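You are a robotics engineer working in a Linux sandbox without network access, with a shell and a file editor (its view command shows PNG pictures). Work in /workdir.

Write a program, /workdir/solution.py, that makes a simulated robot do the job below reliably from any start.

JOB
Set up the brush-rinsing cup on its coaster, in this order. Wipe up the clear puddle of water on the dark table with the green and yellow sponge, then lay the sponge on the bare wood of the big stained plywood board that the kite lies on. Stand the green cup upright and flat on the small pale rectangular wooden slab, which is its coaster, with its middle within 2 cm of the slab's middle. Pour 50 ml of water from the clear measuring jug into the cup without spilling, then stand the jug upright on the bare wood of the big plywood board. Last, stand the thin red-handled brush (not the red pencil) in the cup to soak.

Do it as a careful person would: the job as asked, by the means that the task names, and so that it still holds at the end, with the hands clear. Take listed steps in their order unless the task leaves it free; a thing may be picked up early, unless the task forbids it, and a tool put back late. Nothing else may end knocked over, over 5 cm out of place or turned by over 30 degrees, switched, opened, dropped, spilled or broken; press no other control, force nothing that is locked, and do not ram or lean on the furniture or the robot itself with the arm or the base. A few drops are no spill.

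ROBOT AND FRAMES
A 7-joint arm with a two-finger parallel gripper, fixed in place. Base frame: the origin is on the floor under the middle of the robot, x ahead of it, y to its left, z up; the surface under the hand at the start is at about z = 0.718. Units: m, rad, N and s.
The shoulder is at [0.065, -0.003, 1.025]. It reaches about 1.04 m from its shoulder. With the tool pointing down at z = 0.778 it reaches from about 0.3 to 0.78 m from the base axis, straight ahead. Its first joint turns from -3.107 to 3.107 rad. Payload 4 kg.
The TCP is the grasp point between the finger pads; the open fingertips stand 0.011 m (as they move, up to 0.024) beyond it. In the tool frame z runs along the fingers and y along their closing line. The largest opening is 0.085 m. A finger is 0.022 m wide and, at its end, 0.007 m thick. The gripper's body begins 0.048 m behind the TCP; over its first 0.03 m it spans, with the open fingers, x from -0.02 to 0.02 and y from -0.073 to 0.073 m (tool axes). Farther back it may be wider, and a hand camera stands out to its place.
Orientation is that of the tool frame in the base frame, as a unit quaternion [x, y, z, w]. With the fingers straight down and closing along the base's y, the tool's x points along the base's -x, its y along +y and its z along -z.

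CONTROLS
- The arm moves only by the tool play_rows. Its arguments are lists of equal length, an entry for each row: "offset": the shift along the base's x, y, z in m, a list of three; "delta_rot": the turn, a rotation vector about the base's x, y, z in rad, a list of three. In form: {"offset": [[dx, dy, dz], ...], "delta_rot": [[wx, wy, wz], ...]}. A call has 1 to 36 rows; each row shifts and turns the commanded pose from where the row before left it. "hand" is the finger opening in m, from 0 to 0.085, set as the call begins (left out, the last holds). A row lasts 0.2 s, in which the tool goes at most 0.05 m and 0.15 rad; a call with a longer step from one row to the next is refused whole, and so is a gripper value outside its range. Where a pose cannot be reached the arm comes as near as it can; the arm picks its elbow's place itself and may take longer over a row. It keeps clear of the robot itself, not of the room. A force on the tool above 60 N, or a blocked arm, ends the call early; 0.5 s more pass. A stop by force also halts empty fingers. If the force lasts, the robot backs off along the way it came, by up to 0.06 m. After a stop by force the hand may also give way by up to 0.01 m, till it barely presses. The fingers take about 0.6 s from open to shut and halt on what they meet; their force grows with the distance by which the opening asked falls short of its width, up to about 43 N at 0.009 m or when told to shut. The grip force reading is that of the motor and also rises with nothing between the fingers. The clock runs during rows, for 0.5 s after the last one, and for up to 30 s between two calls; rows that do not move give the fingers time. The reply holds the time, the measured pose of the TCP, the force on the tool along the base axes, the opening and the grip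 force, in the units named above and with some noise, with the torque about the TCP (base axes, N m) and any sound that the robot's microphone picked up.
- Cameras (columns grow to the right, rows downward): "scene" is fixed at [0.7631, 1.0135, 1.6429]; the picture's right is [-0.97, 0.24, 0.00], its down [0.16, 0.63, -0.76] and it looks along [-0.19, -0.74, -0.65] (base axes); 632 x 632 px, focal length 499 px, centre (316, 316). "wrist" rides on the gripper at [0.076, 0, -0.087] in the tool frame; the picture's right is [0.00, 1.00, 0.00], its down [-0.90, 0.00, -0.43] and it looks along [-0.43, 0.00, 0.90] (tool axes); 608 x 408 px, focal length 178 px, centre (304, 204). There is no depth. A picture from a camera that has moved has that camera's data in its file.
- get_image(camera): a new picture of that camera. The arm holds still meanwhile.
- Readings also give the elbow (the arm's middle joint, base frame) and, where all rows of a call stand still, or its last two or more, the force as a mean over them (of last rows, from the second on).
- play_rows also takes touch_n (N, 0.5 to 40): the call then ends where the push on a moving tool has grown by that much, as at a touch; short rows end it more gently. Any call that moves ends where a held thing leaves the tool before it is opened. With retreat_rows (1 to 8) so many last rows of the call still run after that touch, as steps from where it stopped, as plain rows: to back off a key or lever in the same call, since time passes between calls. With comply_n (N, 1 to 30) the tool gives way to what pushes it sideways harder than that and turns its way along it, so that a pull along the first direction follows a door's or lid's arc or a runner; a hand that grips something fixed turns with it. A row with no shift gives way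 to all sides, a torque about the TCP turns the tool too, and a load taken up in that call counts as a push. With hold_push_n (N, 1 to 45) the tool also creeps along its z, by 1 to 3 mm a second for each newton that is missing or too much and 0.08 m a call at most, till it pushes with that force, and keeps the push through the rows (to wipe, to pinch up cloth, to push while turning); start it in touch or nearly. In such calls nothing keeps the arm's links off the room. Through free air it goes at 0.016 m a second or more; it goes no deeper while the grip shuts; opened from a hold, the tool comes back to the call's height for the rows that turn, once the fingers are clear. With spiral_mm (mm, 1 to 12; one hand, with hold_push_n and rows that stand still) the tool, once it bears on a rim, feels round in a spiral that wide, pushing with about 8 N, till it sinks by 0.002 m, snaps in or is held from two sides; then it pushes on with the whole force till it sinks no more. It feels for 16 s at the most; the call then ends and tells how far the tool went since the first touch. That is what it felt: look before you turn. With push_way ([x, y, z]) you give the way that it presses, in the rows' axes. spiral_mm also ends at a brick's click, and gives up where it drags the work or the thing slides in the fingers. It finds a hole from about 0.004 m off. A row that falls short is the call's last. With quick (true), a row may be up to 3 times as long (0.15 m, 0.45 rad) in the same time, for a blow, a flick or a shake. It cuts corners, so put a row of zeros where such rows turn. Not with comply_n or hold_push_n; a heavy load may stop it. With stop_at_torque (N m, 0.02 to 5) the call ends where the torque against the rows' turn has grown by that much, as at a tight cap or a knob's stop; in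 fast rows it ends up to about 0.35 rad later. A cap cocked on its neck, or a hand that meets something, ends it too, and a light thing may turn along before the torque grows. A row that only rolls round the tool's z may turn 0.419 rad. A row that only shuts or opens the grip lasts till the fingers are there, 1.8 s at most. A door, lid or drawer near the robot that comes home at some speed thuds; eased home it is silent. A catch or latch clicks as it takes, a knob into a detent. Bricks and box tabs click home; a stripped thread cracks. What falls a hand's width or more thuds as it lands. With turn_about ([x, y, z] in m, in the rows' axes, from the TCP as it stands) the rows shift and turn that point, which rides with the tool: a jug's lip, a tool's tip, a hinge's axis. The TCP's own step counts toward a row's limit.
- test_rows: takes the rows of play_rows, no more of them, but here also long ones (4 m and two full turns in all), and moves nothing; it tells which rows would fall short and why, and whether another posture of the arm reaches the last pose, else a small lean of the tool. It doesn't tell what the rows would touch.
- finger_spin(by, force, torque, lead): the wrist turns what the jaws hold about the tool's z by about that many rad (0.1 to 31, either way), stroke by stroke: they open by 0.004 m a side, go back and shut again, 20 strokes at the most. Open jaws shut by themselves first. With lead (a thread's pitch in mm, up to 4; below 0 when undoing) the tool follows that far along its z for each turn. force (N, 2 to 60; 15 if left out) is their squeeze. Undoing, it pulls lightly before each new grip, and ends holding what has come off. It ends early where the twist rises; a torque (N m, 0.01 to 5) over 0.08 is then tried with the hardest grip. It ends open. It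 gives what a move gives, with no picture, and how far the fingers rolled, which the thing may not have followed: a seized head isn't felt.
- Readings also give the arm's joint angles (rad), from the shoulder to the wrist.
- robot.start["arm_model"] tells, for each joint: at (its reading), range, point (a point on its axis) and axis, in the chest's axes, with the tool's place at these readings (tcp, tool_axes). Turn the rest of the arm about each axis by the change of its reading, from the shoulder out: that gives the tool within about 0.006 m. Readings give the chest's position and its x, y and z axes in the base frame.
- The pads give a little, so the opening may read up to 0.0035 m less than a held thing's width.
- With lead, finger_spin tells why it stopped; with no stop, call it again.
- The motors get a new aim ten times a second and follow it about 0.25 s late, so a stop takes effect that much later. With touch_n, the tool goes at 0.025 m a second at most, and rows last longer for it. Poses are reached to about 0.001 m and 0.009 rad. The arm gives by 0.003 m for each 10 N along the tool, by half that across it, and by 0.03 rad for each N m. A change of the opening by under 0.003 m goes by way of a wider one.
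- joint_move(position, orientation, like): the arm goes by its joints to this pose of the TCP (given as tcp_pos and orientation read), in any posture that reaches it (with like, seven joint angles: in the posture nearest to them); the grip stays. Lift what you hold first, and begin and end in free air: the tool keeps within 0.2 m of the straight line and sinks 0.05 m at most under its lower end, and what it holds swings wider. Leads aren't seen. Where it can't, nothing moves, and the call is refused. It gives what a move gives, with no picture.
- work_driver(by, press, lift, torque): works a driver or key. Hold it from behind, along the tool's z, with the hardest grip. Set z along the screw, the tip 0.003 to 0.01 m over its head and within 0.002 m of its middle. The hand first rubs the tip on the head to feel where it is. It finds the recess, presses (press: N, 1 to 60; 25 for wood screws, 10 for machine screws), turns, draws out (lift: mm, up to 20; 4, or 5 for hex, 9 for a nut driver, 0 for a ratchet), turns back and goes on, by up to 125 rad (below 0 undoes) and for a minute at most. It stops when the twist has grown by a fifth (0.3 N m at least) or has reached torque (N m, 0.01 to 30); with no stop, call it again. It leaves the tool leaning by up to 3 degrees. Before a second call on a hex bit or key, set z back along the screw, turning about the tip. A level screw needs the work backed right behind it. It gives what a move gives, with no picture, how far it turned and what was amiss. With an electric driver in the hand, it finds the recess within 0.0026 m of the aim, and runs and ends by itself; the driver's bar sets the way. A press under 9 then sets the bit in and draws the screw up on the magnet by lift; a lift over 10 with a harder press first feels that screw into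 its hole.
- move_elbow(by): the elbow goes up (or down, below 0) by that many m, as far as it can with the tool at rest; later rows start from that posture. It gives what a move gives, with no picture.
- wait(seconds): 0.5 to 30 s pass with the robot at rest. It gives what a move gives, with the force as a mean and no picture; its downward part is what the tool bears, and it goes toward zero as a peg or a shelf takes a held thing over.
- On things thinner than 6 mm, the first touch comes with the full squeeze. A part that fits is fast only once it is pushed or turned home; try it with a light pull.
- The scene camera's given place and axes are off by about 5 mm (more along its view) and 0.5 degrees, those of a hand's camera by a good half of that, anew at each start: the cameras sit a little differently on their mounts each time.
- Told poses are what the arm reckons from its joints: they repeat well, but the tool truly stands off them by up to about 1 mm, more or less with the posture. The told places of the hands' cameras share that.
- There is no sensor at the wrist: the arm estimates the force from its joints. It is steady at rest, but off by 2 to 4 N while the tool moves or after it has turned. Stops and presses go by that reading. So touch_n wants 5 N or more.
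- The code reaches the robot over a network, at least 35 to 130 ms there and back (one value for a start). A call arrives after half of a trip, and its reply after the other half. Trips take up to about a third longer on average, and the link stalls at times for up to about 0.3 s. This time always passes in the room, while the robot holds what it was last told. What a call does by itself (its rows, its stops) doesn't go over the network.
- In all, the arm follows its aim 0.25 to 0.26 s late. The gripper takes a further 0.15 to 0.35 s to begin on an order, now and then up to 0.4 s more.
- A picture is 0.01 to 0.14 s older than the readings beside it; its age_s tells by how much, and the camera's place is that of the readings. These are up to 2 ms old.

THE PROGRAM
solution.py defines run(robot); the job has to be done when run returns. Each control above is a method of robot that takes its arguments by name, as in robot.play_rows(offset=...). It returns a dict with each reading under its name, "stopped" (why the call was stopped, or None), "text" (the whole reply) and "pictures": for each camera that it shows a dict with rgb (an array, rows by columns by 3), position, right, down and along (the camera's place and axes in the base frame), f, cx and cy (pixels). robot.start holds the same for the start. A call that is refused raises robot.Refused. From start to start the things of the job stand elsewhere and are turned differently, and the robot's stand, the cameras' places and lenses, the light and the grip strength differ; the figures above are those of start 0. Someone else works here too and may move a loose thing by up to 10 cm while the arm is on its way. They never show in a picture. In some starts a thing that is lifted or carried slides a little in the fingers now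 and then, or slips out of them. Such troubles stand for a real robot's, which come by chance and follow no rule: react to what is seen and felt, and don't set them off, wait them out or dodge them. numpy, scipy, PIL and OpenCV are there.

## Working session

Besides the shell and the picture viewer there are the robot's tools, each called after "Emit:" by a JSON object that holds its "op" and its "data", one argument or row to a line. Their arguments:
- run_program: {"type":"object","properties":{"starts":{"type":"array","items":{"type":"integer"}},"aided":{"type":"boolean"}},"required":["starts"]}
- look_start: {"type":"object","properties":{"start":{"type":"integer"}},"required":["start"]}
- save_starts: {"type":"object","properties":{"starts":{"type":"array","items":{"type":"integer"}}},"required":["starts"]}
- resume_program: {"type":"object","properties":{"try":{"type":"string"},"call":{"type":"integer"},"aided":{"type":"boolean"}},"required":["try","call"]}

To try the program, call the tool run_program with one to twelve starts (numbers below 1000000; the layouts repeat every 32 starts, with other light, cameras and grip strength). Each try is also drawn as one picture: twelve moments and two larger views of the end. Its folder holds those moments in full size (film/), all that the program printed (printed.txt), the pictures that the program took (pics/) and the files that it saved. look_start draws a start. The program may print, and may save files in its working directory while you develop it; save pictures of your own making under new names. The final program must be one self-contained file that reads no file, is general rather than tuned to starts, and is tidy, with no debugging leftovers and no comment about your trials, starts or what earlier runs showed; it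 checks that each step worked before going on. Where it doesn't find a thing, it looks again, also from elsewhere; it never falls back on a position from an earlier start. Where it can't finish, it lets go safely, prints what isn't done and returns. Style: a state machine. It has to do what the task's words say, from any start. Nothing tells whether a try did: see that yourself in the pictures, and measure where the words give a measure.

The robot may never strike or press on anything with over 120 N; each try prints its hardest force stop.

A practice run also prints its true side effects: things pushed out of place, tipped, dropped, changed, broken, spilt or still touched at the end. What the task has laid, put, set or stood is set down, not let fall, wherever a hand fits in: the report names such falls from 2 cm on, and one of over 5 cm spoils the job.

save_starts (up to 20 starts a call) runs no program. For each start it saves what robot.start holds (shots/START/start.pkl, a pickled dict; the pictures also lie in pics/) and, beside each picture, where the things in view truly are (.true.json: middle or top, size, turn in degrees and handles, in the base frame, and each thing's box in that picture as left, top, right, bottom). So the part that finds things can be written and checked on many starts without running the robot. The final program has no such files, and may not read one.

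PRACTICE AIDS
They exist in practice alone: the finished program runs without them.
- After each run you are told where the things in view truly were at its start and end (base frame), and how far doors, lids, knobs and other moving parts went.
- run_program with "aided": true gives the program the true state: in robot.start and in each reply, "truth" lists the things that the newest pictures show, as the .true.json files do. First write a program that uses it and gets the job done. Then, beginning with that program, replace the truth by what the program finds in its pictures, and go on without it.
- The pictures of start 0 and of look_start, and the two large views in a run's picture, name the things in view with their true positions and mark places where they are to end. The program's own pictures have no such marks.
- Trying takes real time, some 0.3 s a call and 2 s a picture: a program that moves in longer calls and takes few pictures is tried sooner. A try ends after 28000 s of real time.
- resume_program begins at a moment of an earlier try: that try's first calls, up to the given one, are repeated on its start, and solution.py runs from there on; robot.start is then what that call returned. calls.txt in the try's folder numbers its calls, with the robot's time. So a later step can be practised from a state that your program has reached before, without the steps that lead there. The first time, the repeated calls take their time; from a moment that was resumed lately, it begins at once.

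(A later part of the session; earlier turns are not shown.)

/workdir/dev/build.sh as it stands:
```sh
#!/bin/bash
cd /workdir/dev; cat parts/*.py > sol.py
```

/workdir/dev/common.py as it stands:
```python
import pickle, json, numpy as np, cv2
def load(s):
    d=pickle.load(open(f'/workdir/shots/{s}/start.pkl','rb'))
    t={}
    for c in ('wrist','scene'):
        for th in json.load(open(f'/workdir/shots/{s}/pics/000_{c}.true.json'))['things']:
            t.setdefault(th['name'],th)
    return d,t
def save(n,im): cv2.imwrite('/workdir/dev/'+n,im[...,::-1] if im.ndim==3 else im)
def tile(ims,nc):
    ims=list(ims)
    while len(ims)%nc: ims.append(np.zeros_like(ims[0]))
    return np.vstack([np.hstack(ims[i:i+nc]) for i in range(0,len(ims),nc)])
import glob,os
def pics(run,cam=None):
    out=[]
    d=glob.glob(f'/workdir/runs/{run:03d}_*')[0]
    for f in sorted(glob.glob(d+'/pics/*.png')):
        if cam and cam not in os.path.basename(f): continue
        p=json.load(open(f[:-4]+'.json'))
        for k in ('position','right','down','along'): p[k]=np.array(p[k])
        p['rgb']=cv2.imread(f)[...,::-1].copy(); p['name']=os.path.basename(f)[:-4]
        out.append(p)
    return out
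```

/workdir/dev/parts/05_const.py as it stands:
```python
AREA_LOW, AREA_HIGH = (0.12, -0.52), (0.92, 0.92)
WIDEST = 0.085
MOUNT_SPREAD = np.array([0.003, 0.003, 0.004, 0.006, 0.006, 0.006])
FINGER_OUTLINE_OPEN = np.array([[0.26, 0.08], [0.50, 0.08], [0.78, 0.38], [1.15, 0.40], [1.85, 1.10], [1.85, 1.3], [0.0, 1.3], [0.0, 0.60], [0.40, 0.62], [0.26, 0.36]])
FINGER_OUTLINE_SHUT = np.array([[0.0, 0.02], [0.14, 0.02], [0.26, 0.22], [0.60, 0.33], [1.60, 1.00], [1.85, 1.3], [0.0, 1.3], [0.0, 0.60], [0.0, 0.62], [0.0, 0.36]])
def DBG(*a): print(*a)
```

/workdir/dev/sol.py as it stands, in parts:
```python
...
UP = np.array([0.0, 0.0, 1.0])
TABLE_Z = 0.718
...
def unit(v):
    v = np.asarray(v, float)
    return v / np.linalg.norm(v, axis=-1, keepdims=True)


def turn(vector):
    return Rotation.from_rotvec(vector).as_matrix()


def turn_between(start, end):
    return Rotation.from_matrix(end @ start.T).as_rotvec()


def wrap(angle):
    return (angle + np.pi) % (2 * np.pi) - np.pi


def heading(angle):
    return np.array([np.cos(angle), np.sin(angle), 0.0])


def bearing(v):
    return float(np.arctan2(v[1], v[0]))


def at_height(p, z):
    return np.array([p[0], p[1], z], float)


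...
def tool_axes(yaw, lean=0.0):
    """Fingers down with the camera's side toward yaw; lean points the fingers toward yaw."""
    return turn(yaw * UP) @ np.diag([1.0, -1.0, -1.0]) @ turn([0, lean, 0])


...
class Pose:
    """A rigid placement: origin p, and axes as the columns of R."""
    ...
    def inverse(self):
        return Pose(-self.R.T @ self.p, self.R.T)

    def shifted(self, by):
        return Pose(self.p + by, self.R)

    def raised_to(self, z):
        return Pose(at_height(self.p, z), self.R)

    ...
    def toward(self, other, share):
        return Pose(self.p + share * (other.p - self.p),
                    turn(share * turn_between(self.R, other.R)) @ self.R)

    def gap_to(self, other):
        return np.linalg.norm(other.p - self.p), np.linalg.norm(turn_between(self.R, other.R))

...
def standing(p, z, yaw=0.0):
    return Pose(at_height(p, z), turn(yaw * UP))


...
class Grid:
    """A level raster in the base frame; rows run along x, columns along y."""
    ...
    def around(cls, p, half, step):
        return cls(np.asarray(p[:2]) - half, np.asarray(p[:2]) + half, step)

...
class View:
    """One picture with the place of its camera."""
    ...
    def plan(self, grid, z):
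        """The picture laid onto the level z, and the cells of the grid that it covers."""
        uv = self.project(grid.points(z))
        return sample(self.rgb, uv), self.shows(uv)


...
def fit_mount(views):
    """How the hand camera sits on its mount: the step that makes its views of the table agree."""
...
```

View /workdir/dev/a.png

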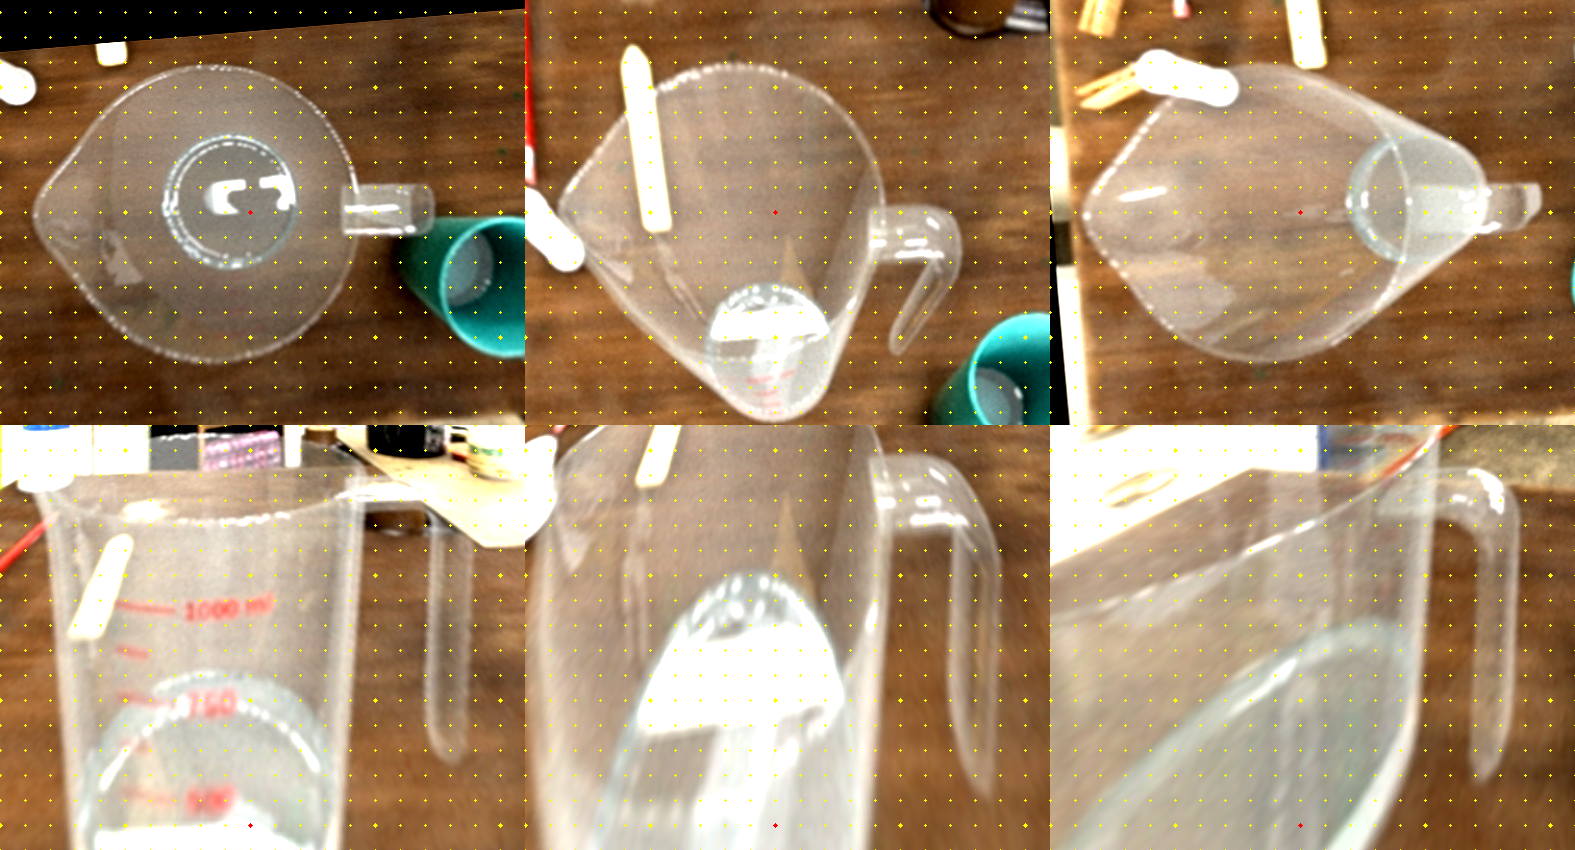

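```bash
cd /workdir/dev && cat > parts/40_arm.py <<'E'

# ---------------------------------------------------------------- arm

class Trouble(Exception):
    """A step did not go as it should."""


class Kinematics:
    """The arm's joints, for telling beforehand which ways it can go."""

    MARGIN = 0.10

    def __init__(self, start):
        model = start["arm_model"]
        chest = Pose(start["chest position"], np.transpose(start["chest axes"]))
        self.rest = np.array(model["at"])
        self.low, self.high = np.transpose(model["range"]) + [[self.MARGIN], [-self.MARGIN]]
        self.low[3] += 0.15
        self.points = chest(model["point"])
        self.axes = unit(model["axis"]) @ chest.R.T
        self.crosses = [np.cross(np.eye(3), axis) for axis in self.axes]
        self.tool = chest @ Pose(model["tcp"], np.transpose(model["tool_axes"]))
        self.pivot = at_height(self.points[0], 0)

    def forward(self, joints):
        R, shift, points, axes = np.eye(3), np.zeros(3), [], []
        for point, axis, K, a in zip(self.points, self.axes, self.crosses, joints - self.rest):
            points.append(R @ point + shift)
            axes.append(R @ axis)
            R = R @ (np.eye(3) + np.sin(a) * K + (1 - np.cos(a)) * K @ K)
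            shift = points[-1] - R @ point
        return Pose(shift, R) @ self.tool, np.array(points), np.array(axes)

    def first_guess(self, goal):
        wrist = goal([0, 0, -0.31]) - self.pivot
        joints = np.array([bearing(wrist), 0.6, 0.0, 1.4, 0.0, 1.1, 0.0])
        M = self.forward(joints)[0].R.T @ goal.R
        joints[6] = -np.arctan2(M[1, 0] - M[0, 1], M[0, 0] + M[1, 1])
        return joints

    def solve(self, goal, near=None):
        """Joint angles for a pose, or None where the arm doesn't get there."""
        joints = self.first_guess(goal) if near is None else np.array(near, float)
        for _ in range(25):
            joints = np.clip(joints, self.low, self.high)
            pose, points, axes = self.forward(joints)
            error = np.r_[goal.p - pose.p, 0.3 * turn_between(pose.R, goal.R)]
            if np.linalg.norm(error) < 5e-4:
                return joints
            J = np.vstack([np.cross(axes, pose.p - points).T, 0.3 * axes.T])
            for _ in range(2):
                step = J.T @ np.linalg.solve(J @ J.T + 1e-4 * np.eye(6), error)
                stuck = np.where(step < 0, joints <= self.low, joints >= self.high)
                if not stuck.any():
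                    break
                J[:, stuck] = 0
            joints = joints + step * min(1.0, 0.3 / (np.abs(step).max() + 1e-9))
        return None

    def trace(self, poses, joints=None):
        """The joint angles along a list of poses, or None where one is out of reach."""
        chain = []
        for pose in poses:
            solved = self.solve(pose, joints)
            if solved is None or (chain and np.abs(solved - joints).max() > 1.0):
                return None
            joints = solved
            chain.append(joints)
        return np.array(chain)

    def strain(self, chain):
        """Grows as the joints near their ends or the wrist nears being straight."""
        room = np.minimum(chain - self.low, self.high - chain).min()
        return max(0.0, 0.35 - room) + max(0.0, 0.45 - np.abs(chain[:, 5]).min())

    def polar(self, pose):
        """Bearing, reach, height, yaw against the bearing, and the lean's two parts."""
        offset = pose.p - self.pivot
        axis = np.cross(-UP, pose.R[:, 2])
        lean = axis * np.arccos(np.clip(-pose.R[2, 2], -1, 1)) / max(np.linalg.norm(axis), 1e-9)
        yaw = bearing((turn(-lean) @ pose.R)[:, 0])
        return np.r_[bearing(offset), np.hypot(*offset[:2]), offset[2],
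                     wrap(yaw - bearing(offset)), (turn(-yaw * UP) @ lean)[:2]]

    def swing(self, start, goal):
        """Poses that lead round the robot's stand, with the wrist turning the way it can."""
        a, b = self.polar(start), self.polar(goal)
        count = int(np.abs((b - a) * [10, 15, 15, 4, 6, 6]).max()) + 2
        poses = []
        for side, reach, z, yaw, *lean in np.linspace(a, b, count)[1:]:
            R = turn((side + yaw) * UP) @ turn([*lean, 0]) @ tool_axes(0)
            poses.append(Pose(self.pivot + reach * heading(side) + z * UP, R))
        return poses


class Arm:
    """Moves the robot and keeps its newest readings."""

    ROW_TIME, MOST_ROWS = 0.2, 36

    def __init__(self, robot):
        self.robot = robot
        self.reading = robot.start
        self.kinematics = Kinematics(robot.start)
        self.mount = np.zeros(6)

    @property
    def pose(self):
        return Pose(self.reading["tcp_pos"],
                    Rotation.from_quat(self.reading["orientation"]).as_matrix())

    @property
    def joints(self):
        return np.array(self.reading["joint angles"])

    @property
    def gap(self):
        return self.reading["finger_gap"]

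    def play(self, poses, **options):
        """One call with a row for each pose. Tells whether it ran to its end."""
        steps = list(zip([self.pose] + poses, poses))
        self.reading = self.robot.play_rows(
            offset=[(b.p - a.p).tolist() for a, b in steps],
            delta_rot=[turn_between(a.R, b.R).tolist() for a, b in steps], **options)
        DBG_READING(self, options)
        return not self.reading["stopped"]

    def follow(self, poses, speed=0.2, spin=0.6, **options):
        """Goes through the poses, easing in and out. Tells whether it got through unstopped."""
        way = [self.pose] + list(poses)
        lengths = np.array([a.gap_to(b) for a, b in zip(way, way[1:])])
        clock = np.r_[0, np.cumsum((lengths / [speed, spin]).max(1) / self.ROW_TIME + 1e-6)]
        ramp = 0 if options.keys() & {"touch_n", "hold_push_n"} else 3
        calls = int(np.ceil(clock[-1] / (self.MOST_ROWS - ramp)))
        rows = np.arange(int(np.ceil(clock[-1] / calls)) + ramp)
        paces = np.minimum(np.minimum(rows, rows[::-1]), ramp) + 1.0
        for call in range(calls):
            times = clock[-1] * (call + np.cumsum(paces) / paces.sum()) / calls
            places = np.interp(times, clock, np.arange(len(way)))
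            legs = np.minimum(places.astype(int), len(way) - 2)
            if not self.play([way[i].toward(way[i + 1], s - i) for i, s in zip(legs, places)],
                             **options):
                return False
        return True

    def move(self, poses, **options):
        """Like follow, for ways that should be free."""
        if not self.follow(poses, **options):
            raise Trouble("the arm was stopped: " + self.reading["stopped"])
        distance, angle = self.pose.gap_to(poses[-1])
        if distance > 0.008 or angle > 0.06:
            raise Trouble("the arm fell short of its aim")

    def grip(self, opening):
        self.play([self.pose], hand=float(np.clip(opening, 0, WIDEST)))
        return self.gap

    def wait(self, seconds):
        self.reading = self.robot.wait(seconds=seconds)
        DBG_READING(self, "wait")

    def look(self):
        picture = self.robot.get_image(camera="wrist")["pictures"]["wrist"]
        DBG_PIC(self)
        return View(picture, self.mount, self.gap)

    def look_from_afar(self):
        DBG_PIC(self)
        return View(self.robot.get_image(camera="scene")["pictures"]["scene"])

E
sed -i '/^def DBG/d' parts/05_const.py
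cat > parts/07_dbg.py <<'E'
def DBG(*a): print(*a)
_PICS=[]
def DBG_PIC(arm):
    import json
    _PICS.append(dict(gap=arm.gap,mount=list(arm.mount),p=list(arm.pose.p),R=arm.pose.R.tolist(),t=arm.reading['t'])); json.dump(_PICS,open('picmeta.json','w'))
    print('   pic',len(_PICS)-1)
def DBG_READING(arm,opt):
    l=arm.reading
    extra={k:v for k,v in l.items() if k not in ('t','tcp_pos','contact_force','ft_torque','finger_gap','finger_force','joint angles','stopped','text','pictures','truth','arm_model','elbow','chest position','chest axes','orientation',"joints allow a turn about the tool's z of",'mean force')}
    print('     .',l['t'],l['tcp_pos'],'F',l['contact_force'],'g',l['finger_gap'],l['finger_force'],'q',np.round(l['joint angles'],1).tolist(),opt or '',str(extra)[:150].replace("the force on the tool changed by as much as was asked; the commanded pose now lies on the row's line, as far along as the tool go",'touch') if extra else '')
E
cat > exp1.py <<'E'
def truth(r): return {x['name']:x for x in r['truth']}
def run(robot):
    a=Arm(robot); K=a.kinematics; T=truth(robot.start)
    by=T['plywood work board']['top'][1]
    def tr(n): print('TRUE',truth(a.reading).get(n))
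    def go(goal,z=0.95,**k):
        if a.pose.p[2]<z: a.move([a.pose.raised_to(z)],**k)
        a.move(K.swing(a.pose,goal.raised_to(max(z,goal.p[2])))+[goal],**k)
    views=[View(robot.start['pictures']['wrist'],gap=0.085)]
    for p,y in (([0.33,by+0.5,1.0],0),([0.5,by+0.15,0.98],1.57),([0.4,by+0.0,0.88],-0.6)):
        go(Pose(p,tool_axes(y,0.2))); views.append(a.look())
    a.mount=fit_mount(views)
    s=T['sponge']; k=np.array(s['corners']); e=k[1]-k[0]; e2=k[2]-k[1]
    if np.linalg.norm(e2[:2])>np.linalg.norm(e[:2]): e=e2
    if e[0]<0: e=-e
    g=Pose(at_height(s['centre'],TABLE_Z+0.019+0.012),tool_axes(bearing(e)))
    go(g.shifted(0.06*UP),0.85); a.look(); a.move([g],speed=0.08); a.grip(0.054); a.grip(0.048); a.look()
    pud=np.array([0.235,by+0.345,0.80])
    go(Pose(pud,tool_axes(2.0)),0.9); a.look(); tr('sponge')
    a.move([a.pose.raised_to(0.76)]); a.follow([a.pose.raised_to(0.74)],speed=0.01,touch_n=6); a.look(); a.look_from_afar(); a.wait(2); a.look(); tr('sponge')
    z=a.pose.p[2]
    a.move([Pose(at_height(pud,0.83)-0.07*heading(0.6),tool_axes(0.6))]); a.look()
    a.move([Pose(at_height(pud,0.83),tool_axes(2.0)),Pose(at_height(pud,z-0.001),tool_axes(2.0))])
    c=a.pose
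    a.follow([c.shifted(0.015*heading(t)) for t in np.linspace(0,6.3,9)],speed=0.04); a.look(); tr('sponge')
    a.move([a.pose.raised_to(0.83),Pose(at_height(pud,0.83)-0.07*heading(0.6),tool_axes(0.6))]); a.look()
    go(Pose([0.68,by+0.03,0.77],tool_axes(0)),0.92); a.follow([a.pose.raised_to(0.74)],speed=0.02,touch_n=6); a.grip(0.085); a.move([a.pose.raised_to(0.85)]); a.look(); tr('sponge')
    c=T['rinse cup']['centre']; g=Pose(at_height(c,0.803-0.018),tool_axes(0.3))
    go(g.shifted(0.05*UP)); a.look(); a.follow([g],speed=0.025,touch_n=8); a.grip(0.069); a.look()
    sl=T['dye sample board']['centre']
    go(Pose(at_height(sl,0.81),g.R),0.815,speed=0.08); a.look(); tr('rinse cup'); a.follow([a.pose.raised_to(0.785)],speed=0.015,touch_n=6); a.grip(0.085); a.move([a.pose.raised_to(0.86)],speed=0.06); a.look(); tr('rinse cup')
    cup=np.array(truth(a.reading)['rinse cup']['centre'])
    j=T['measuring jug']; J=standing(j['centre'],TABLE_Z,np.radians(j['yaw'])+np.pi)@Pose([0.016,0,0])
    G=Pose([-0.094,0,0.122],tool_axes(0,0.75))
    g=J@G; pre=g@Pose([0,0,-0.07])
    go(pre); a.grip(0.05); a.look(); a.follow([g],speed=0.025,touch_n=8); a.look(); a.grip(0.0); a.look(); tr('measuring jug')
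    a.move([a.pose.shifted(0.02*UP)],speed=0.04); a.look(); tr('measuring jug'); a.wait(3); a.look(); tr('measuring jug')
    LIP=np.array([0.0705,0,0.145])
    def pour(d,th):
        R=turn(d*UP)@turn([0,th,0]); h=np.interp(np.degrees(th),[0,20,40,55,70,90],[0.16,0.155,0.085,0.045,0.018,0.012])
        lip=at_height(cup,0.812+h)-0.012*heading(d)
        return Pose(lip-R@LIP,R)@G
    a.move([a.pose.raised_to(pour(0,0).p[2])],speed=0.08)
    best=[]
    for d in np.radians(np.arange(-180,180,15)):
        ch=K.trace(K.swing(a.pose,pour(d,0))+[pour(d,t) for t in np.radians(np.arange(0,91,10))],a.joints)
        print(round(np.degrees(d)),None if ch is None else round(K.strain(ch[-10:]),2))
        if ch is not None: best.append((K.strain(ch[-10:])+0.02*abs(wrap(d-J.yaw)),d))
    d=min(best)[1]
    a.move(K.swing(a.pose,pour(d,0)),speed=0.1,spin=0.4); a.look(); tr('measuring jug')
    a.move([pour(d,t) for t in np.radians(np.arange(0,61,5))],speed=0.08,spin=0.2); a.look(); tr('measuring jug')
    for t in (64,67,70,71,72,73,74,75,76,77,78,79,80):
        print('tilt',t); a.move([pour(d,np.radians(t))],speed=0.05,spin=0.05); a.look(); a.wait(2); a.look(); tr('measuring jug')
    a.look_from_afar()
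    a.move([pour(d,t) for t in np.radians(np.arange(75,-1,-5))],speed=0.08,spin=0.2); a.look(); tr('measuring jug')
    g=standing([0.69,by+0.235],0.72,0.3)@G
    go(g.shifted(0.02*UP),speed=0.1,spin=0.4); a.follow([g.shifted(-0.01*UP)],speed=0.015,touch_n=6); a.look(); tr('measuring jug'); a.grip(0.05); a.move([a.pose@Pose([0,0,-0.08])],speed=0.06); a.look(); tr('measuring jug')
    b=T['glue brush']; yaw=np.radians(b['yaw']); lean=0.45
    R=tool_axes(yaw,lean); corner=np.array([-0.011,0,0.024])
    g=Pose(at_height(b['centre'],TABLE_Z+0.0008)-0.035*heading(yaw)-R@corner,R)
    go(g.shifted(0.04*UP)); a.grip(0.028); a.look(); a.follow([g.shifted(-0.004*UP)],speed=0.02,touch_n=6); a.play([a.pose.shifted(0.0012*UP)]); a.grip(0); a.look()
    a.move([a.pose.shifted(0.05*UP)],speed=0.06); a.look(); tr('glue brush')
    B=g.inverse()@standing(b['centre'],0.7215,yaw)@Pose([0.0865,0,0])
    y=-1.8
    goal=Pose(at_height(cup,0.83),turn(y*UP)@turn([0,np.radians(75),0]))@B.inverse()
    go(goal,0.96); a.look(); tr('glue brush')
    a.move([a.pose.shifted(-(0.83-0.735)*UP)],speed=0.05); a.look(); tr('glue brush'); a.grip(0.012); a.look(); a.grip(0.04); a.look(); tr('glue brush')
    a.move([a.pose@Pose([0,0,-0.08])]); a.look(); tr('glue brush')
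E
./build.sh; cat sol.py exp1.py > ../solution.py
```

```text
(no output)
```

Emit:
{"op": "run_program", "data": {
  "starts": [1],
  "aided": true
}}

```text
start 1: the program ran to its end; ended at 236 s after 148 calls; force stops 0; side effects: none; picture: runs/005_start1/film.png
truly, at the start (base frame, m): sponge middle [0.413, -0.164, 0.734]; plywood work board top [0.91, -0.08, 0.72], turned -90.0 degrees; rinse cup middle [0.32, 0.35, 0.761], turned -90.0 degrees; dye sample board middle [0.35, 0.15, 0.722], turned -90.0 degrees; measuring jug middle [0.379, 0.492, 0.79], turned -95.0 degrees; glue brush middle [0.489, 0.051, 0.721], turned 16.0 degrees
truly, at the end (base frame, m): sponge middle [0.681, -0.05, 0.736]; plywood work board top [0.91, -0.08, 0.72], turned -90.0 degrees; rinse cup middle [0.35, 0.15, 0.77], turned -90.0 degrees; dye sample board middle [0.35, 0.15, 0.722], turned -90.0 degrees; measuring jug middle [0.67, 0.148, 0.792], turned -163.0 degrees; glue brush middle [0.353, 0.173, 0.802], turned -101.0 degrees; paper offcut middle [0.552, -0.12, 0.719], its own corners [[0.532, -0.107, 0.723], [0.535, -0.144, 0.719], [0.567, -0.155, 0.718], [0.568, -0.096, 0.718]], 100% lying open; paper offcut middle [0.522, -0.153, 0.719], its own corners [[0.5, -0.123, 0.718], [0.469, -0.146, 0.718], [0.558, -0.186, 0.718], [0.555, -0.153, 0.718]], 100% lying open; paper offcut middle [0.49, -0.187, 0.72], its own corners [[0.468, -0.148, 0.718], [0.478, -0.2, 0.722], [0.507, -0.23, 0.718], [0.499, -0.126, 0.718]], 100% lying open; paper offcut middle [0.547, -0.214, 0.72], its own corners [[0.542, -0.189, 0.718], [0.533, -0.23, 0.718], [0.558, -0.223, 0.72], [0.559, -0.203, 0.718]], 100% lying open; paper scrap middle [0.713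, 0.033, 0.721], its own corners [[0.7, 0.037, 0.72], [0.715, 0.02, 0.72], [0.724, 0.026, 0.72], [0.712, 0.047, 0.72]], 100% lying open; paper offcut middle [0.523, -0.235, 0.72], its own corners [[0.502, -0.227, 0.719], [0.507, -0.237, 0.719], [0.545, -0.25, 0.718], [0.531, -0.228, 0.718]], 100% lying open; paper offcut middle [0.485, -0.258, 0.72], its own corners [[0.449, -0.244, 0.718], [0.46, -0.27, 0.718], [0.494, -0.273, 0.721], [0.518, -0.245, 0.718]], 100% lying open
.1104, 0.9503] F [-0.5, -2.1, 0.7] g 0.0503 0.1 q [-0.6, 0.4, -1.0, 2.2, -1.1, -0.3, 1.3]  
     . 209.8 [0.4552, 0.0425, 0.7847] F [1.4, 0.4, 2.8] g 0.0503 0.2 q [-0.6, 0.8, -0.8, 2.4, -0.9, -0.5, 1.3]  
     . 211.1 [0.4546, 0.0419, 0.7849] F [1.8, -0.2, 2.8] g 0.0286 0.0 q [-0.6, 0.8, -0.8, 2.4, -0.9, -0.5, 1.3] {'hand': 0.028} 
   pic 54
     . 214.2 [0.4551, 0.041, 0.7441] F [-0.2, -0.5, -1.3] g 0.0286 0.2 q [-0.6, 1.0, -0.8, 2.4, -0.8, -0.7, 1.2] {'touch_n': 6} {'stopped in row 11': "the force on the tool changed by as much as was asked; the commanded pose now lies on the row's line, as far along as the tool 
     . 215.0 [0.4553, 0.0407, 0.7451] F [-0.9, -1.0, -2.1] g 0.0286 0.2 q [-0.6, 1.0, -0.8, 2.4, -0.8, -0.7, 1.2]  
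     . 216.5 [0.4553, 0.0407, 0.7451] F [-0.7, -0.4, -1.9] g 0.0068 30.9 q [-0.6, 1.0, -0.8, 2.4, -0.8, -0.7, 1.2] {'hand': 0.0} 
   pic 55
     . 218.7 [0.455, 0.0411, 0.7956] F [-2.4, -0.2, 0.6] g 0.0068 31.3 q [-0.6, 0.7, -0.8, 2.4, -0.9, -0.5, 1.3]  
   pic 56
TRUE {'name': 'glue brush', 'centre': [0.489, 0.051, 0.772], 'size': [0.173, 0.013, 0.007], 'yaw': 16.0, 'tilt': 4, 'foot_top_z': [0.768, 0.776]}
     . 222.3 [0.4551, 0.0401, 0.9604] F [-0.8, -1.6, -3.5] g 0.0068 32.0 q [0.6, 0.1, 0.7, 2.2, -0.4, 0.5, 0.6]  
     . 227.9 [0.3519, 0.1586, 0.9531] F [-0.2, 1.1, -1.6] g 0.0068 31.7 q [0.4, 0.3, 0.9, 2.4, -1.2, 1.2, -0.5]  
   pic 57
TRUE {'name': 'glue brush', 'centre': [0.355, 0.174, 0.912], 'size': [0.173, 0.013, 0.007], 'yaw': -103.0, 'tilt': 79, 'foot_top_z': [0.827, 0.998]}
     . 231.1 [0.3521, 0.1589, 0.8588] F [0.0, 2.0, -2.0] g 0.0068 31.3 q [0.3, 0.7, 0.8, 2.5, -1.4, 1.3, -0.0]  
   pic 58
TRUE {'name': 'glue brush', 'centre': [0.356, 0.174, 0.818], 'size': [0.173, 0.013, 0.007], 'yaw': -104.0, 'tilt': 79, 'foot_top_z': [0.732, 0.903]}
     . 232.6 [0.3521, 0.1589, 0.8589] F [-0.2, 1.7, -1.7] g 0.0119 0.0 q [0.3, 0.7, 0.8, 2.5, -1.4, 1.3, -0.0] {'hand': 0.012} 
   pic 59
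     . 234.1 [0.3521, 0.1589, 0.8589] F [0.5, 1.9, -2.5] g 0.0401 0.0 q [0.3, 0.7, 0.8, 2.5, -1.4, 1.3, -0.0] {'hand': 0.04} 
   pic 60
TRUE {'name': 'glue brush', 'centre': [0.353, 0.173, 0.802], 'size': [0.173, 0.013, 0.007], 'yaw': -101.0, 'tilt': 54, 'foot_top_z': [0.73, 0.875]}
     . 235.9 [0.338, 0.0992, 0.911] F [-0.7, 1.9, -1.1] g 0.0401 0.0 q [0.2, 0.5, 0.9, 2.5, -1.1, 1.4, -0.1]  
   pic 61
TRUE {'name': 'glue brush', 'centre': [0.353, 0.173, 0.802], 'size': [0.173, 0.013, 0.007], 'yaw': -101.0, 'tilt': 54, 'foot_top_z': [0.73, 0.875]}
```

```bash
cd /workdir/dev && grep -v "^   pic" ../runs/005_start1/printed.txt | sed "s/'size': \[[^]]*\], //; s/'name': //; s/, 'handles.*//; s/: \"the force on the tool.*//; s/q \[[^]]*\]//" | cut -c1-200 | head -150 | awk 'NR>4' | grep -v "g 0.085. 0..   *$" | awk '/^tilt/{c++} !(c>1 && c<13 && (/wait/||/^ *\./) && !/sound/)' ; cat >> common.py <<'E'
def views(run):
    import sol
    d=glob.glob(f'/workdir/runs/{run:03d}_*')[0]
    meta=json.load(open(d+'/picmeta.json')); P=pics(run); P=P[len(P)-len(meta):]
    m=np.array(meta[-1]['mount']); out=[]
    for p,x in zip(P,meta):
        v=sol.View(p,m,x['gap']) if 'wrist' in p['name'] else sol.View(p)
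        v.tool=sol.Pose(x['p'],x['R']); v.gap=x['gap']; v.wrist='wrist' in p['name']; out.append(v)
    return out
def lab(im,t):
    im=np.ascontiguousarray(np.clip(im,0,255).astype(np.uint8)); cv2.putText(im,str(t),(3,16),0,0.55,(255,255,0),2); return im
def sheet(run,idx,nc=3,sc=1.0,crop=None):
    V=views(run); ims=[]
    for i in idx:
        im=V[i].rgb
        if im.shape[0]!=408: im=cv2.copyMakeBorder(cv2.resize(im,(408,408)),0,0,100,100,0)
        if crop: im=im[crop[1]:crop[3],crop[0]:crop[2]]
        ims.append(lab(cv2.resize(im,None,fx=sc,fy=sc,interpolation=cv2.INTER_CUBIC if sc>1 else cv2.INTER_AREA),i))
    save('a.png',tile(ims,nc))
E
python3 -c "
from common import *
sheet(5,[3,4,5,6,9,10,11,12,13,14,16,17,19,22,23,51,53,55,57,60],4,0.75)"
```

```text
     . 24.2 [0.4129, -0.1645, 0.7507] F [3.0, -1.0, 9.0] g 0.0558 4.2  {'hand': 0.054} 
     . 25.4 [0.4133, -0.1647, 0.7512] F [2.0, -1.4, 9.0] g 0.0476 6.3  {'hand': 0.048} 
     . 27.4 [0.4124, -0.1642, 0.8984] F [2.1, -0.2, 5.0] g 0.0496 4.7   
     . 31.8 [0.2341, 0.2647, 0.7996] F [0.6, -0.2, 5.8] g 0.0496 4.4   
TRUE {'sponge', 'centre': [0.234, 0.265, 0.779], 'corners': [[0.28, 0.238, 0.765], [0.244, 0.318, 0.765], [0.187, 0.292, 0.766], [0.224, 0.212, 0.766]], 'top_z': 0.796}
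     . 33.2 [0.2348, 0.2652, 0.7599] F [1.5, 0.2, 4.4] g 0.0496 5.0   
     . 35.5 [0.2348, 0.2652, 0.7505] F [-0.5, -1.6, 4.5] g 0.0493 6.0  {'touch_n': 6} {'stopped in row 9'
     . 38.3 [0.2349, 0.2652, 0.7505] F [-0.8, -2.0, 4.9] g 0.0493 6.6  wait 
TRUE {'sponge', 'centre': [0.235, 0.266, 0.734], 'corners': [[0.281, 0.238, 0.721], [0.244, 0.319, 0.721], [0.189, 0.294, 0.721], [0.226, 0.213, 0.721]], 'top_z': 0.75}
     . 42.0 [0.1781, 0.225, 0.8282] F [2.3, -1.0, 3.9] g 0.0483 4.8   
     . 46.0 [0.2351, 0.2659, 0.7514] F [0.6, -2.3, 5.4] g 0.0493 6.5   
     . 50.0 [0.2493, 0.2646, 0.7508] F [-1.2, -1.5, 2.5] g 0.0493 6.2   
TRUE {'sponge', 'centre': [0.248, 0.264, 0.734], 'corners': [[0.294, 0.235, 0.721], [0.257, 0.317, 0.746], [0.202, 0.291, 0.722], [0.238, 0.211, 0.722]], 'top_z': 0.751}
     . 54.0 [0.1782, 0.2271, 0.8291] F [0.5, -0.5, 2.9] g 0.0496 4.2   
     . 55.8 [0.1779, 0.2264, 0.9201] F [0.9, -3.6, 1.6] g 0.0496 4.0   
     . 61.0 [0.6798, -0.0499, 0.7703] F [1.3, -2.6, 1.2] g 0.0496 5.1   
     . 62.9 [0.6808, -0.0498, 0.7548] F [0.5, 0.5, 2.7] g 0.0496 5.0  {'touch_n': 6} {'stopped in row 7'
     . 64.2 [0.6803, -0.0499, 0.754] F [1.0, 0.6, 1.8] g 0.0853 0.1  {'hand': 0.085} 
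TRUE {'sponge', 'centre': [0.681, -0.05, 0.736], 'corners': [[0.726, -0.08, 0.749], [0.726, -0.02, 0.723], [0.636, -0.02, 0.723], [0.636, -0.08, 0.723]], 'top_z': 0.752}
     . 75.2 [0.3201, 0.3504, 0.786] F [-0.3, 0.7, 0.4] g 0.0853 0.1  {'touch_n': 8} 
     . 77.1 [0.3202, 0.3502, 0.7863] F [0.3, -0.6, 4.3] g 0.0765 31.3  {'hand': 0.069} 
     . 78.7 [0.3206, 0.3507, 0.8147] F [-0.7, 0.0, -1.3] g 0.0765 31.2   
     . 82.7 [0.3499, 0.1495, 0.8091] F [-0.7, -1.4, -0.8] g 0.0765 30.9   
TRUE {'rinse cup', 'centre': [0.35, 0.149, 0.783], 'yaw': -90.0, 'tilt': 0, 'foot_top_z': [0.74, 0.826]}
     . 84.7 [0.3498, 0.1501, 0.7954] F [0.3, 2.6, -0.6] g 0.0765 30.8  {'touch_n': 6} {'stopped in row 7'
     . 85.8 [0.3498, 0.1501, 0.7954] F [0.0, 2.8, -0.1] g 0.0853 0.0  {'hand': 0.085} 
TRUE {'rinse cup', 'centre': [0.35, 0.15, 0.77], 'yaw': -90.0, 'tilt': 0, 'foot_top_z': [0.727, 0.812]}
     . 95.2 [0.3676, 0.3668, 0.8914] F [1.3, 0.5, -3.7] g 0.0503 0.0  {'hand': 0.05} 
     . 98.8 [0.3719, 0.4147, 0.8402] F [-0.9, 1.2, 0.6] g 0.0503 0.1  {'touch_n': 8} 
     . 100.3 [0.372, 0.4148, 0.8401] F [-0.6, 1.6, 0.6] g 0.0218 31.5  {'hand': 0.0} 
TRUE {'measuring jug', 'centre': [0.379, 0.492, 0.79], 'yaw': -95.0, 'tilt': 0, 'foot_top_z': [0.718, 0.863]
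     . 102.1 [0.3726, 0.4151, 0.86] F [-1.3, 2.2, -1.2] g 0.0218 31.8   
TRUE {'measuring jug', 'centre': [0.379, 0.492, 0.81], 'yaw': -95.0, 'tilt': 0, 'foot_top_z': [0.737, 0.883]
     . 105.7 [0.3722, 0.4151, 0.8599] F [-2.2, 0.7, -2.6] g 0.0218 32.2  wait 
TRUE {'measuring jug', 'centre': [0.379, 0.492, 0.81], 'yaw': -95.0, 'tilt': 0, 'foot_top_z': [0.737, 0.883]
     . 108.3 [0.3724, 0.4149, 0.9488] F [-0.7, 3.1, -2.9] g 0.0218 31.8   
-180 None
-165 None
-150 None
-135 None
-120 None
-105 None
-90 0.35
-75 0.35
-60 0.35
-45 0.35
-30 0.35
-15 None
0 None
15 None
30 None
45 None
60 None
75 0.31
90 0.19
105 0.05
120 0.0
135 0.08
150 0.27
165 None
     . 114.4 [0.4383, -0.003, 0.949] F [-2.7, 2.0, -2.8] g 0.0218 31.7   
TRUE {'measuring jug', 'centre': [0.4, 0.064, 0.898], 'yaw': -60.0, 'tilt': 1, 'foot_top_z': [0.824, 0.972]
     . 121.0 [0.4075, 0.0505, 0.9786] F [-3.1, -0.1, 0.0] g 0.0218 31.7   
TRUE {'measuring jug', 'centre': [0.409, 0.047, 0.886], 'yaw': -59.0, 'tilt': 60, 'foot_top_z': [0.775, 0.998]
tilt 64
     . 124.0 [0.4019, 0.06, 0.9793] F [-3.8, 2.8, -0.9] g 0.0218 31.5   
     . 126.7 [0.402, 0.06, 0.9794] F [-3.4, 3.3, -0.1] g 0.0218 32.1  wait 
TRUE {'measuring jug', 'centre': [0.407, 0.05, 0.887], 'yaw': -60.0, 'tilt': 65, 'foot_top_z': [0.778, 0.997]
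tilt 67
TRUE {'measuring jug', 'centre': [0.406, 0.052, 0.886], 'yaw': -60.0, 'tilt': 67, 'foot_top_z': [0.778, 0.994]
tilt 70
TRUE {'measuring jug', 'centre': [0.405, 0.054, 0.887], 'yaw': -59.0, 'tilt': 71, 'foot_top_z': [0.781, 0.993]
tilt 71
TRUE {'measuring jug', 'centre': [0.404, 0.055, 0.888], 'yaw': -60.0, 'tilt': 71, 'foot_top_z': [0.783, 0.994]
tilt 72
TRUE {'measuring jug', 'centre': [0.404, 0.057, 0.889], 'yaw': -60.0, 'tilt': 72, 'foot_top_z': [0.785, 0.994]
tilt 73
TRUE {'measuring jug', 'centre': [0.403, 0.057, 0.891], 'yaw': -59.0, 'tilt': 74, 'foot_top_z': [0.787, 0.995]
tilt 74
TRUE {'measuring jug', 'centre': [0.403, 0.058, 0.892], 'yaw': -60.0, 'tilt': 74, 'foot_top_z': [0.789, 0.995]
tilt 75
TRUE {'measuring jug', 'centre': [0.402, 0.058, 0.893], 'yaw': -58.0, 'tilt': 75, 'foot_top_z': [0.791, 0.996]
tilt 76
TRUE {'measuring jug', 'centre': [0.401, 0.061, 0.895], 'yaw': -60.0, 'tilt': 76, 'foot_top_z': [0.794, 0.997]
tilt 77
TRUE {'measuring jug', 'centre': [0.402, 0.06, 0.896], 'yaw': -58.0, 'tilt': 78, 'foot_top_z': [0.795, 0.996]
tilt 78
TRUE {'measuring jug', 'centre': [0.4, 0.063, 0.898], 'yaw': -60.0, 'tilt': 78, 'foot_top_z': [0.798, 0.997]
tilt 79
TRUE {'measuring jug', 'centre': [0.4, 0.063, 0.898], 'yaw': -58.0, 'tilt': 80, 'foot_top_z': [0.8, 0.997]
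tilt 80
     . 177.3 [0.3817, 0.0948, 0.9855] F [-5.0, 2.8, -0.3] g 0.0218 31.9   
     . 179.9 [0.3818, 0.0946, 0.9855] F [-4.9, 1.0, 0.6] g 0.0218 31.8  wait 
TRUE {'measuring jug', 'centre': [0.4, 0.063, 0.9], 'yaw': -59.0, 'tilt': 81, 'foot_top_z': [0.803, 0.998]
     . 184.8 [0.4267, 0.0177, 0.9844] F [-2.7, 0.6, -0.4] g 0.0218 32.0   
     . 189.6 [0.4383, -0.0022, 0.9493] F [-1.4, 2.1, -1.4] g 0.0218 31.9   
TRUE {'measuring jug', 'centre': [0.399, 0.065, 0.899], 'yaw': -60.0, 'tilt': 0, 'foot_top_z': [0.826, 0.972]
     . 191.0 [0.4383, -0.0022, 0.9494] F [-2.2, 2.3, -1.8] g 0.0218 31.6   
     . 197.7 [0.5994, 0.1272, 0.8611] F [-0.9, 2.0, -0.4] g 0.0218 31.9   
     . 199.8 [0.5994, 0.1265, 0.8474] F [2.0, 0.3, -0.6] g 0.0218 32.1  {'touch_n': 6} {'stopped in row 7'
TRUE {'measuring jug', 'centre': [0.672, 0.149, 0.795], 'yaw': -163.0, 'tilt': 2, 'foot_top_z': [0.719, 0.87]
     . 201.0 [0.5997, 0.1269, 0.8485] F [2.0, 0.4, 1.3] g 0.05 0.0  {'hand': 0.05} 
     . 203.6 [0.5472, 0.1109, 0.9063] F [1.7, -0.8, 0.1] g 0.0503 0.0   
TRUE {'measuring jug', 'centre': [0.67, 0.148, 0.792], 'yaw': -163.0, 'tilt': 0, 'foot_top_z': [0.72, 0.865]
     . 205.2 [0.5471, 0.1104, 0.9503] F [-0.5, -2.1, 0.7] g 0.0503 0.1   
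     . 209.8 [0.4552, 0.0425, 0.7847] F [1.4, 0.4, 2.8] g 0.0503 0.2   
     . 211.1 [0.4546, 0.0419, 0.7849] F [1.8, -0.2, 2.8] g 0.0286 0.0  {'hand': 0.028} 
     . 214.2 [0.4551, 0.041, 0.7441] F [-0.2, -0.5, -1.3] g 0.0286 0.2  {'touch_n': 6} {'stopped in row 11'
     . 215.0 [0.4553, 0.0407, 0.7451] F [-0.9, -1.0, -2.1] g 0.0286 0.2   
     . 216.5 [0.4553, 0.0407, 0.7451] F [-0.7, -0.4, -1.9] g 0.0068 30.9  {'hand': 0.0} 
     . 218.7 [0.455, 0.0411, 0.7956] F [-2.4, -0.2, 0.6] g 0.0068 31.3   
TRUE {'glue brush', 'centre': [0.489, 0.051, 0.772], 'yaw': 16.0, 'tilt': 4, 'foot_top_z': [0.768, 0.776]}
     . 222.3 [0.4551, 0.0401, 0.9604] F [-0.8, -1.6, -3.5] g 0.0068 32.0   
     . 227.9 [0.3519, 0.1586, 0.9531] F [-0.2, 1.1, -1.6] g 0.0068 31.7   
TRUE {'glue brush', 'centre': [0.355, 0.174, 0.912], 'yaw': -103.0, 'tilt': 79, 'foot_top_z': [0.827, 0.998]}
     . 231.1 [0.3521, 0.1589, 0.8588] F [0.0, 2.0, -2.0] g 0.0068 31.3   
```

View /workdir/dev/a.png

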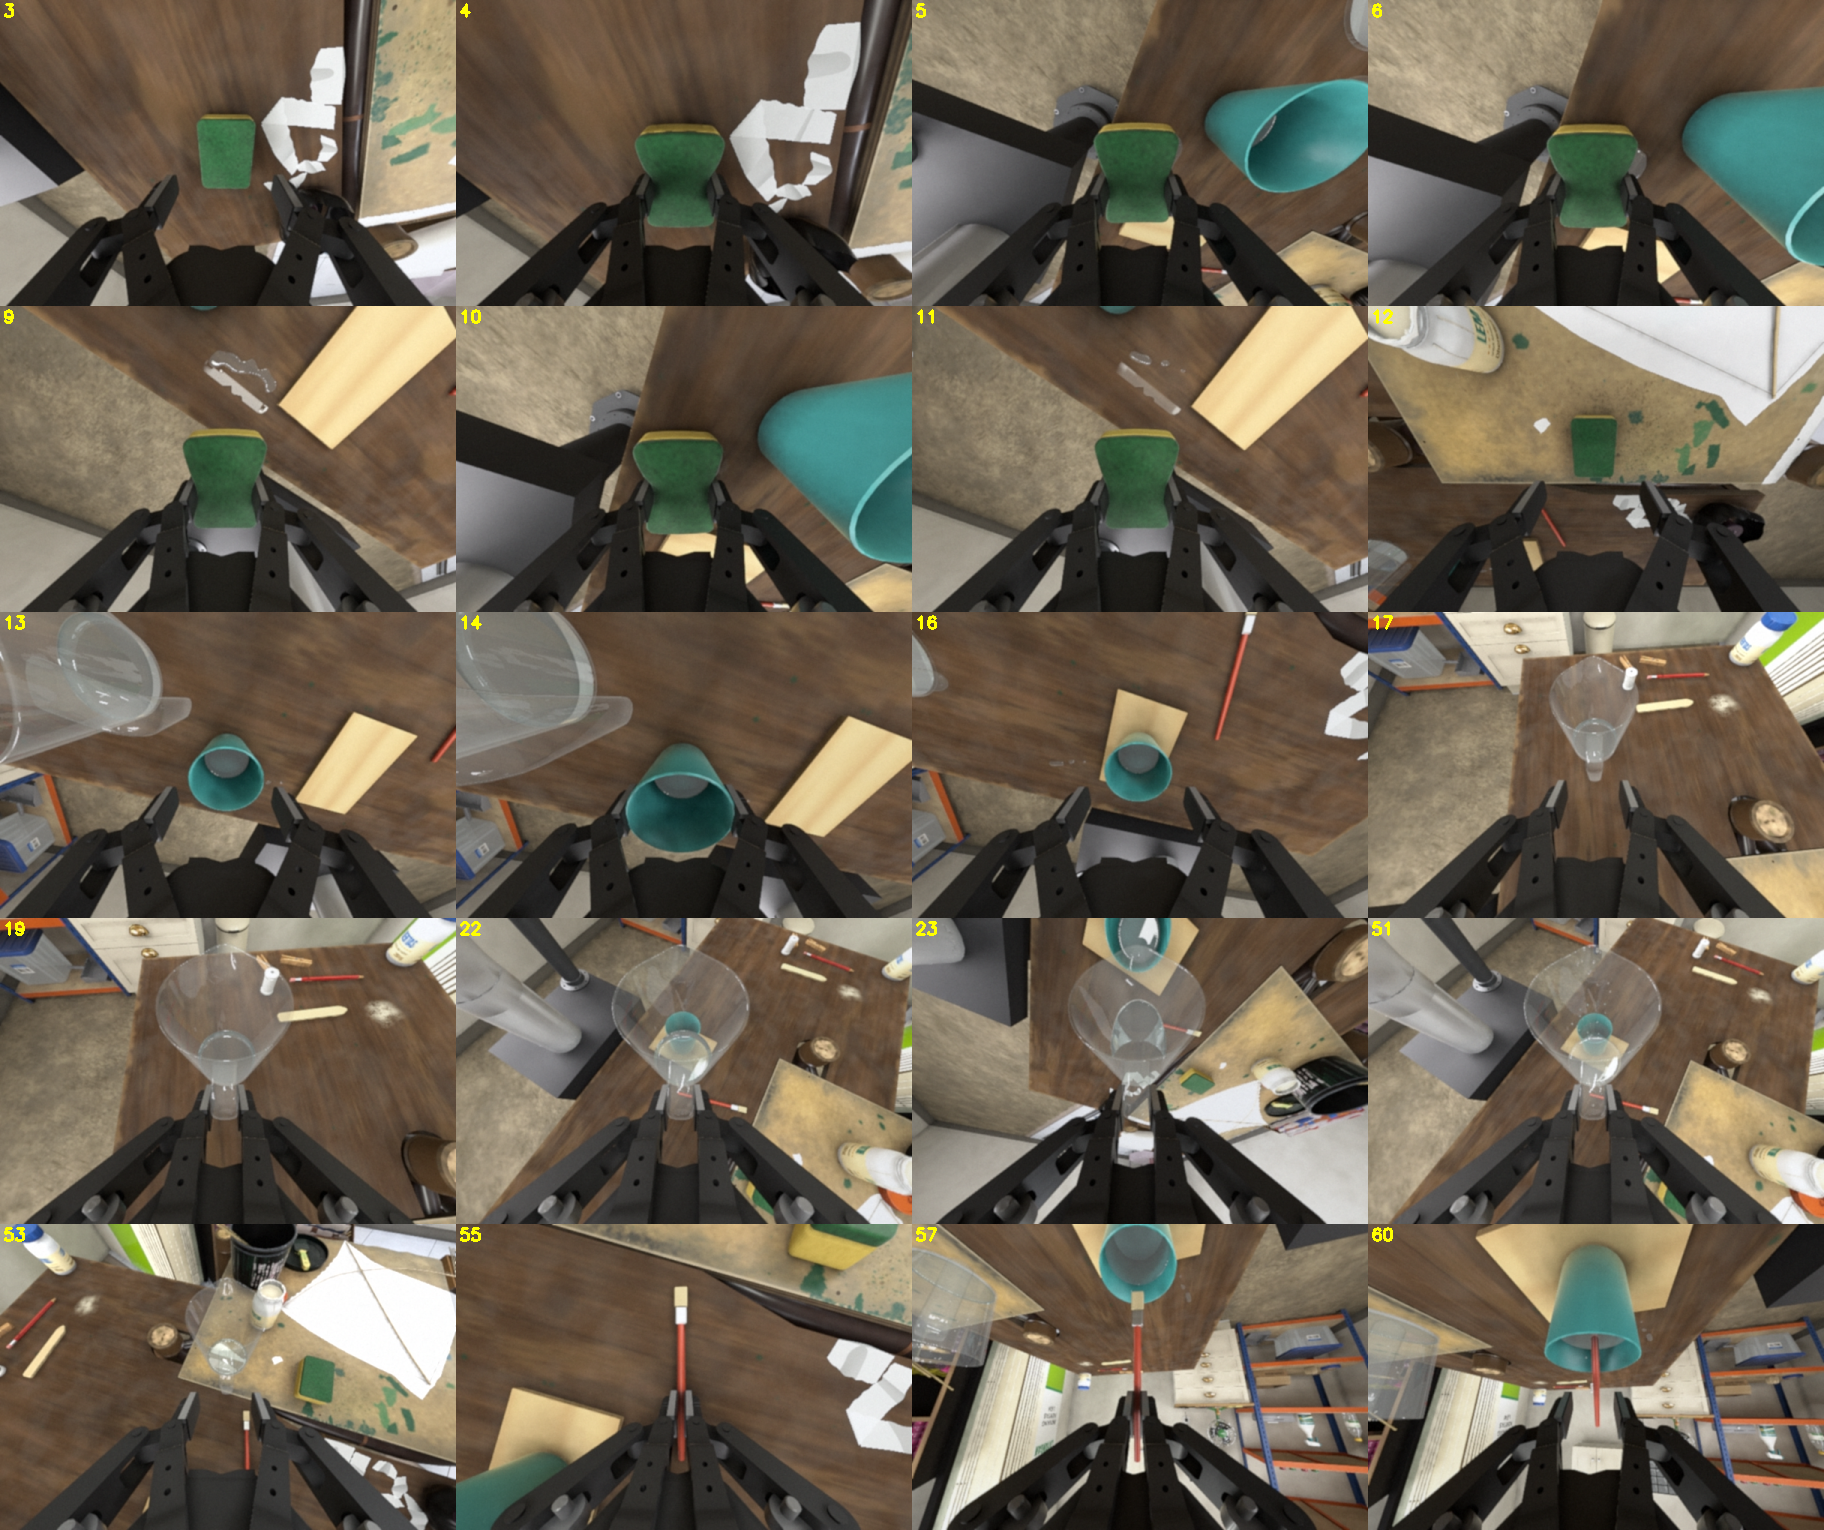

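```bash
cd /workdir/dev && python3 -c "
from common import *
sheet(5,[25,29,31,33,35,36,37,38,39,40,41,42,43,45,47,49],8,1.9,(245,0,365,190))
from sol import *
V=views(5)
g=Grid.around([0.235,0.265],0.09,0.0005)
a=cv2.imread('a.png')[...,::-1]
b=tile([lab(V[i].plan(g,TABLE_Z)[0]*1.6,i) for i in (0,9,11,13,16)],5)
save('a.png',np.vstack([a,cv2.resize(b,(a.shape[1],365))]))
"; grep -ic sound ../runs/005_start1/printed.txt
```

```text
0
```

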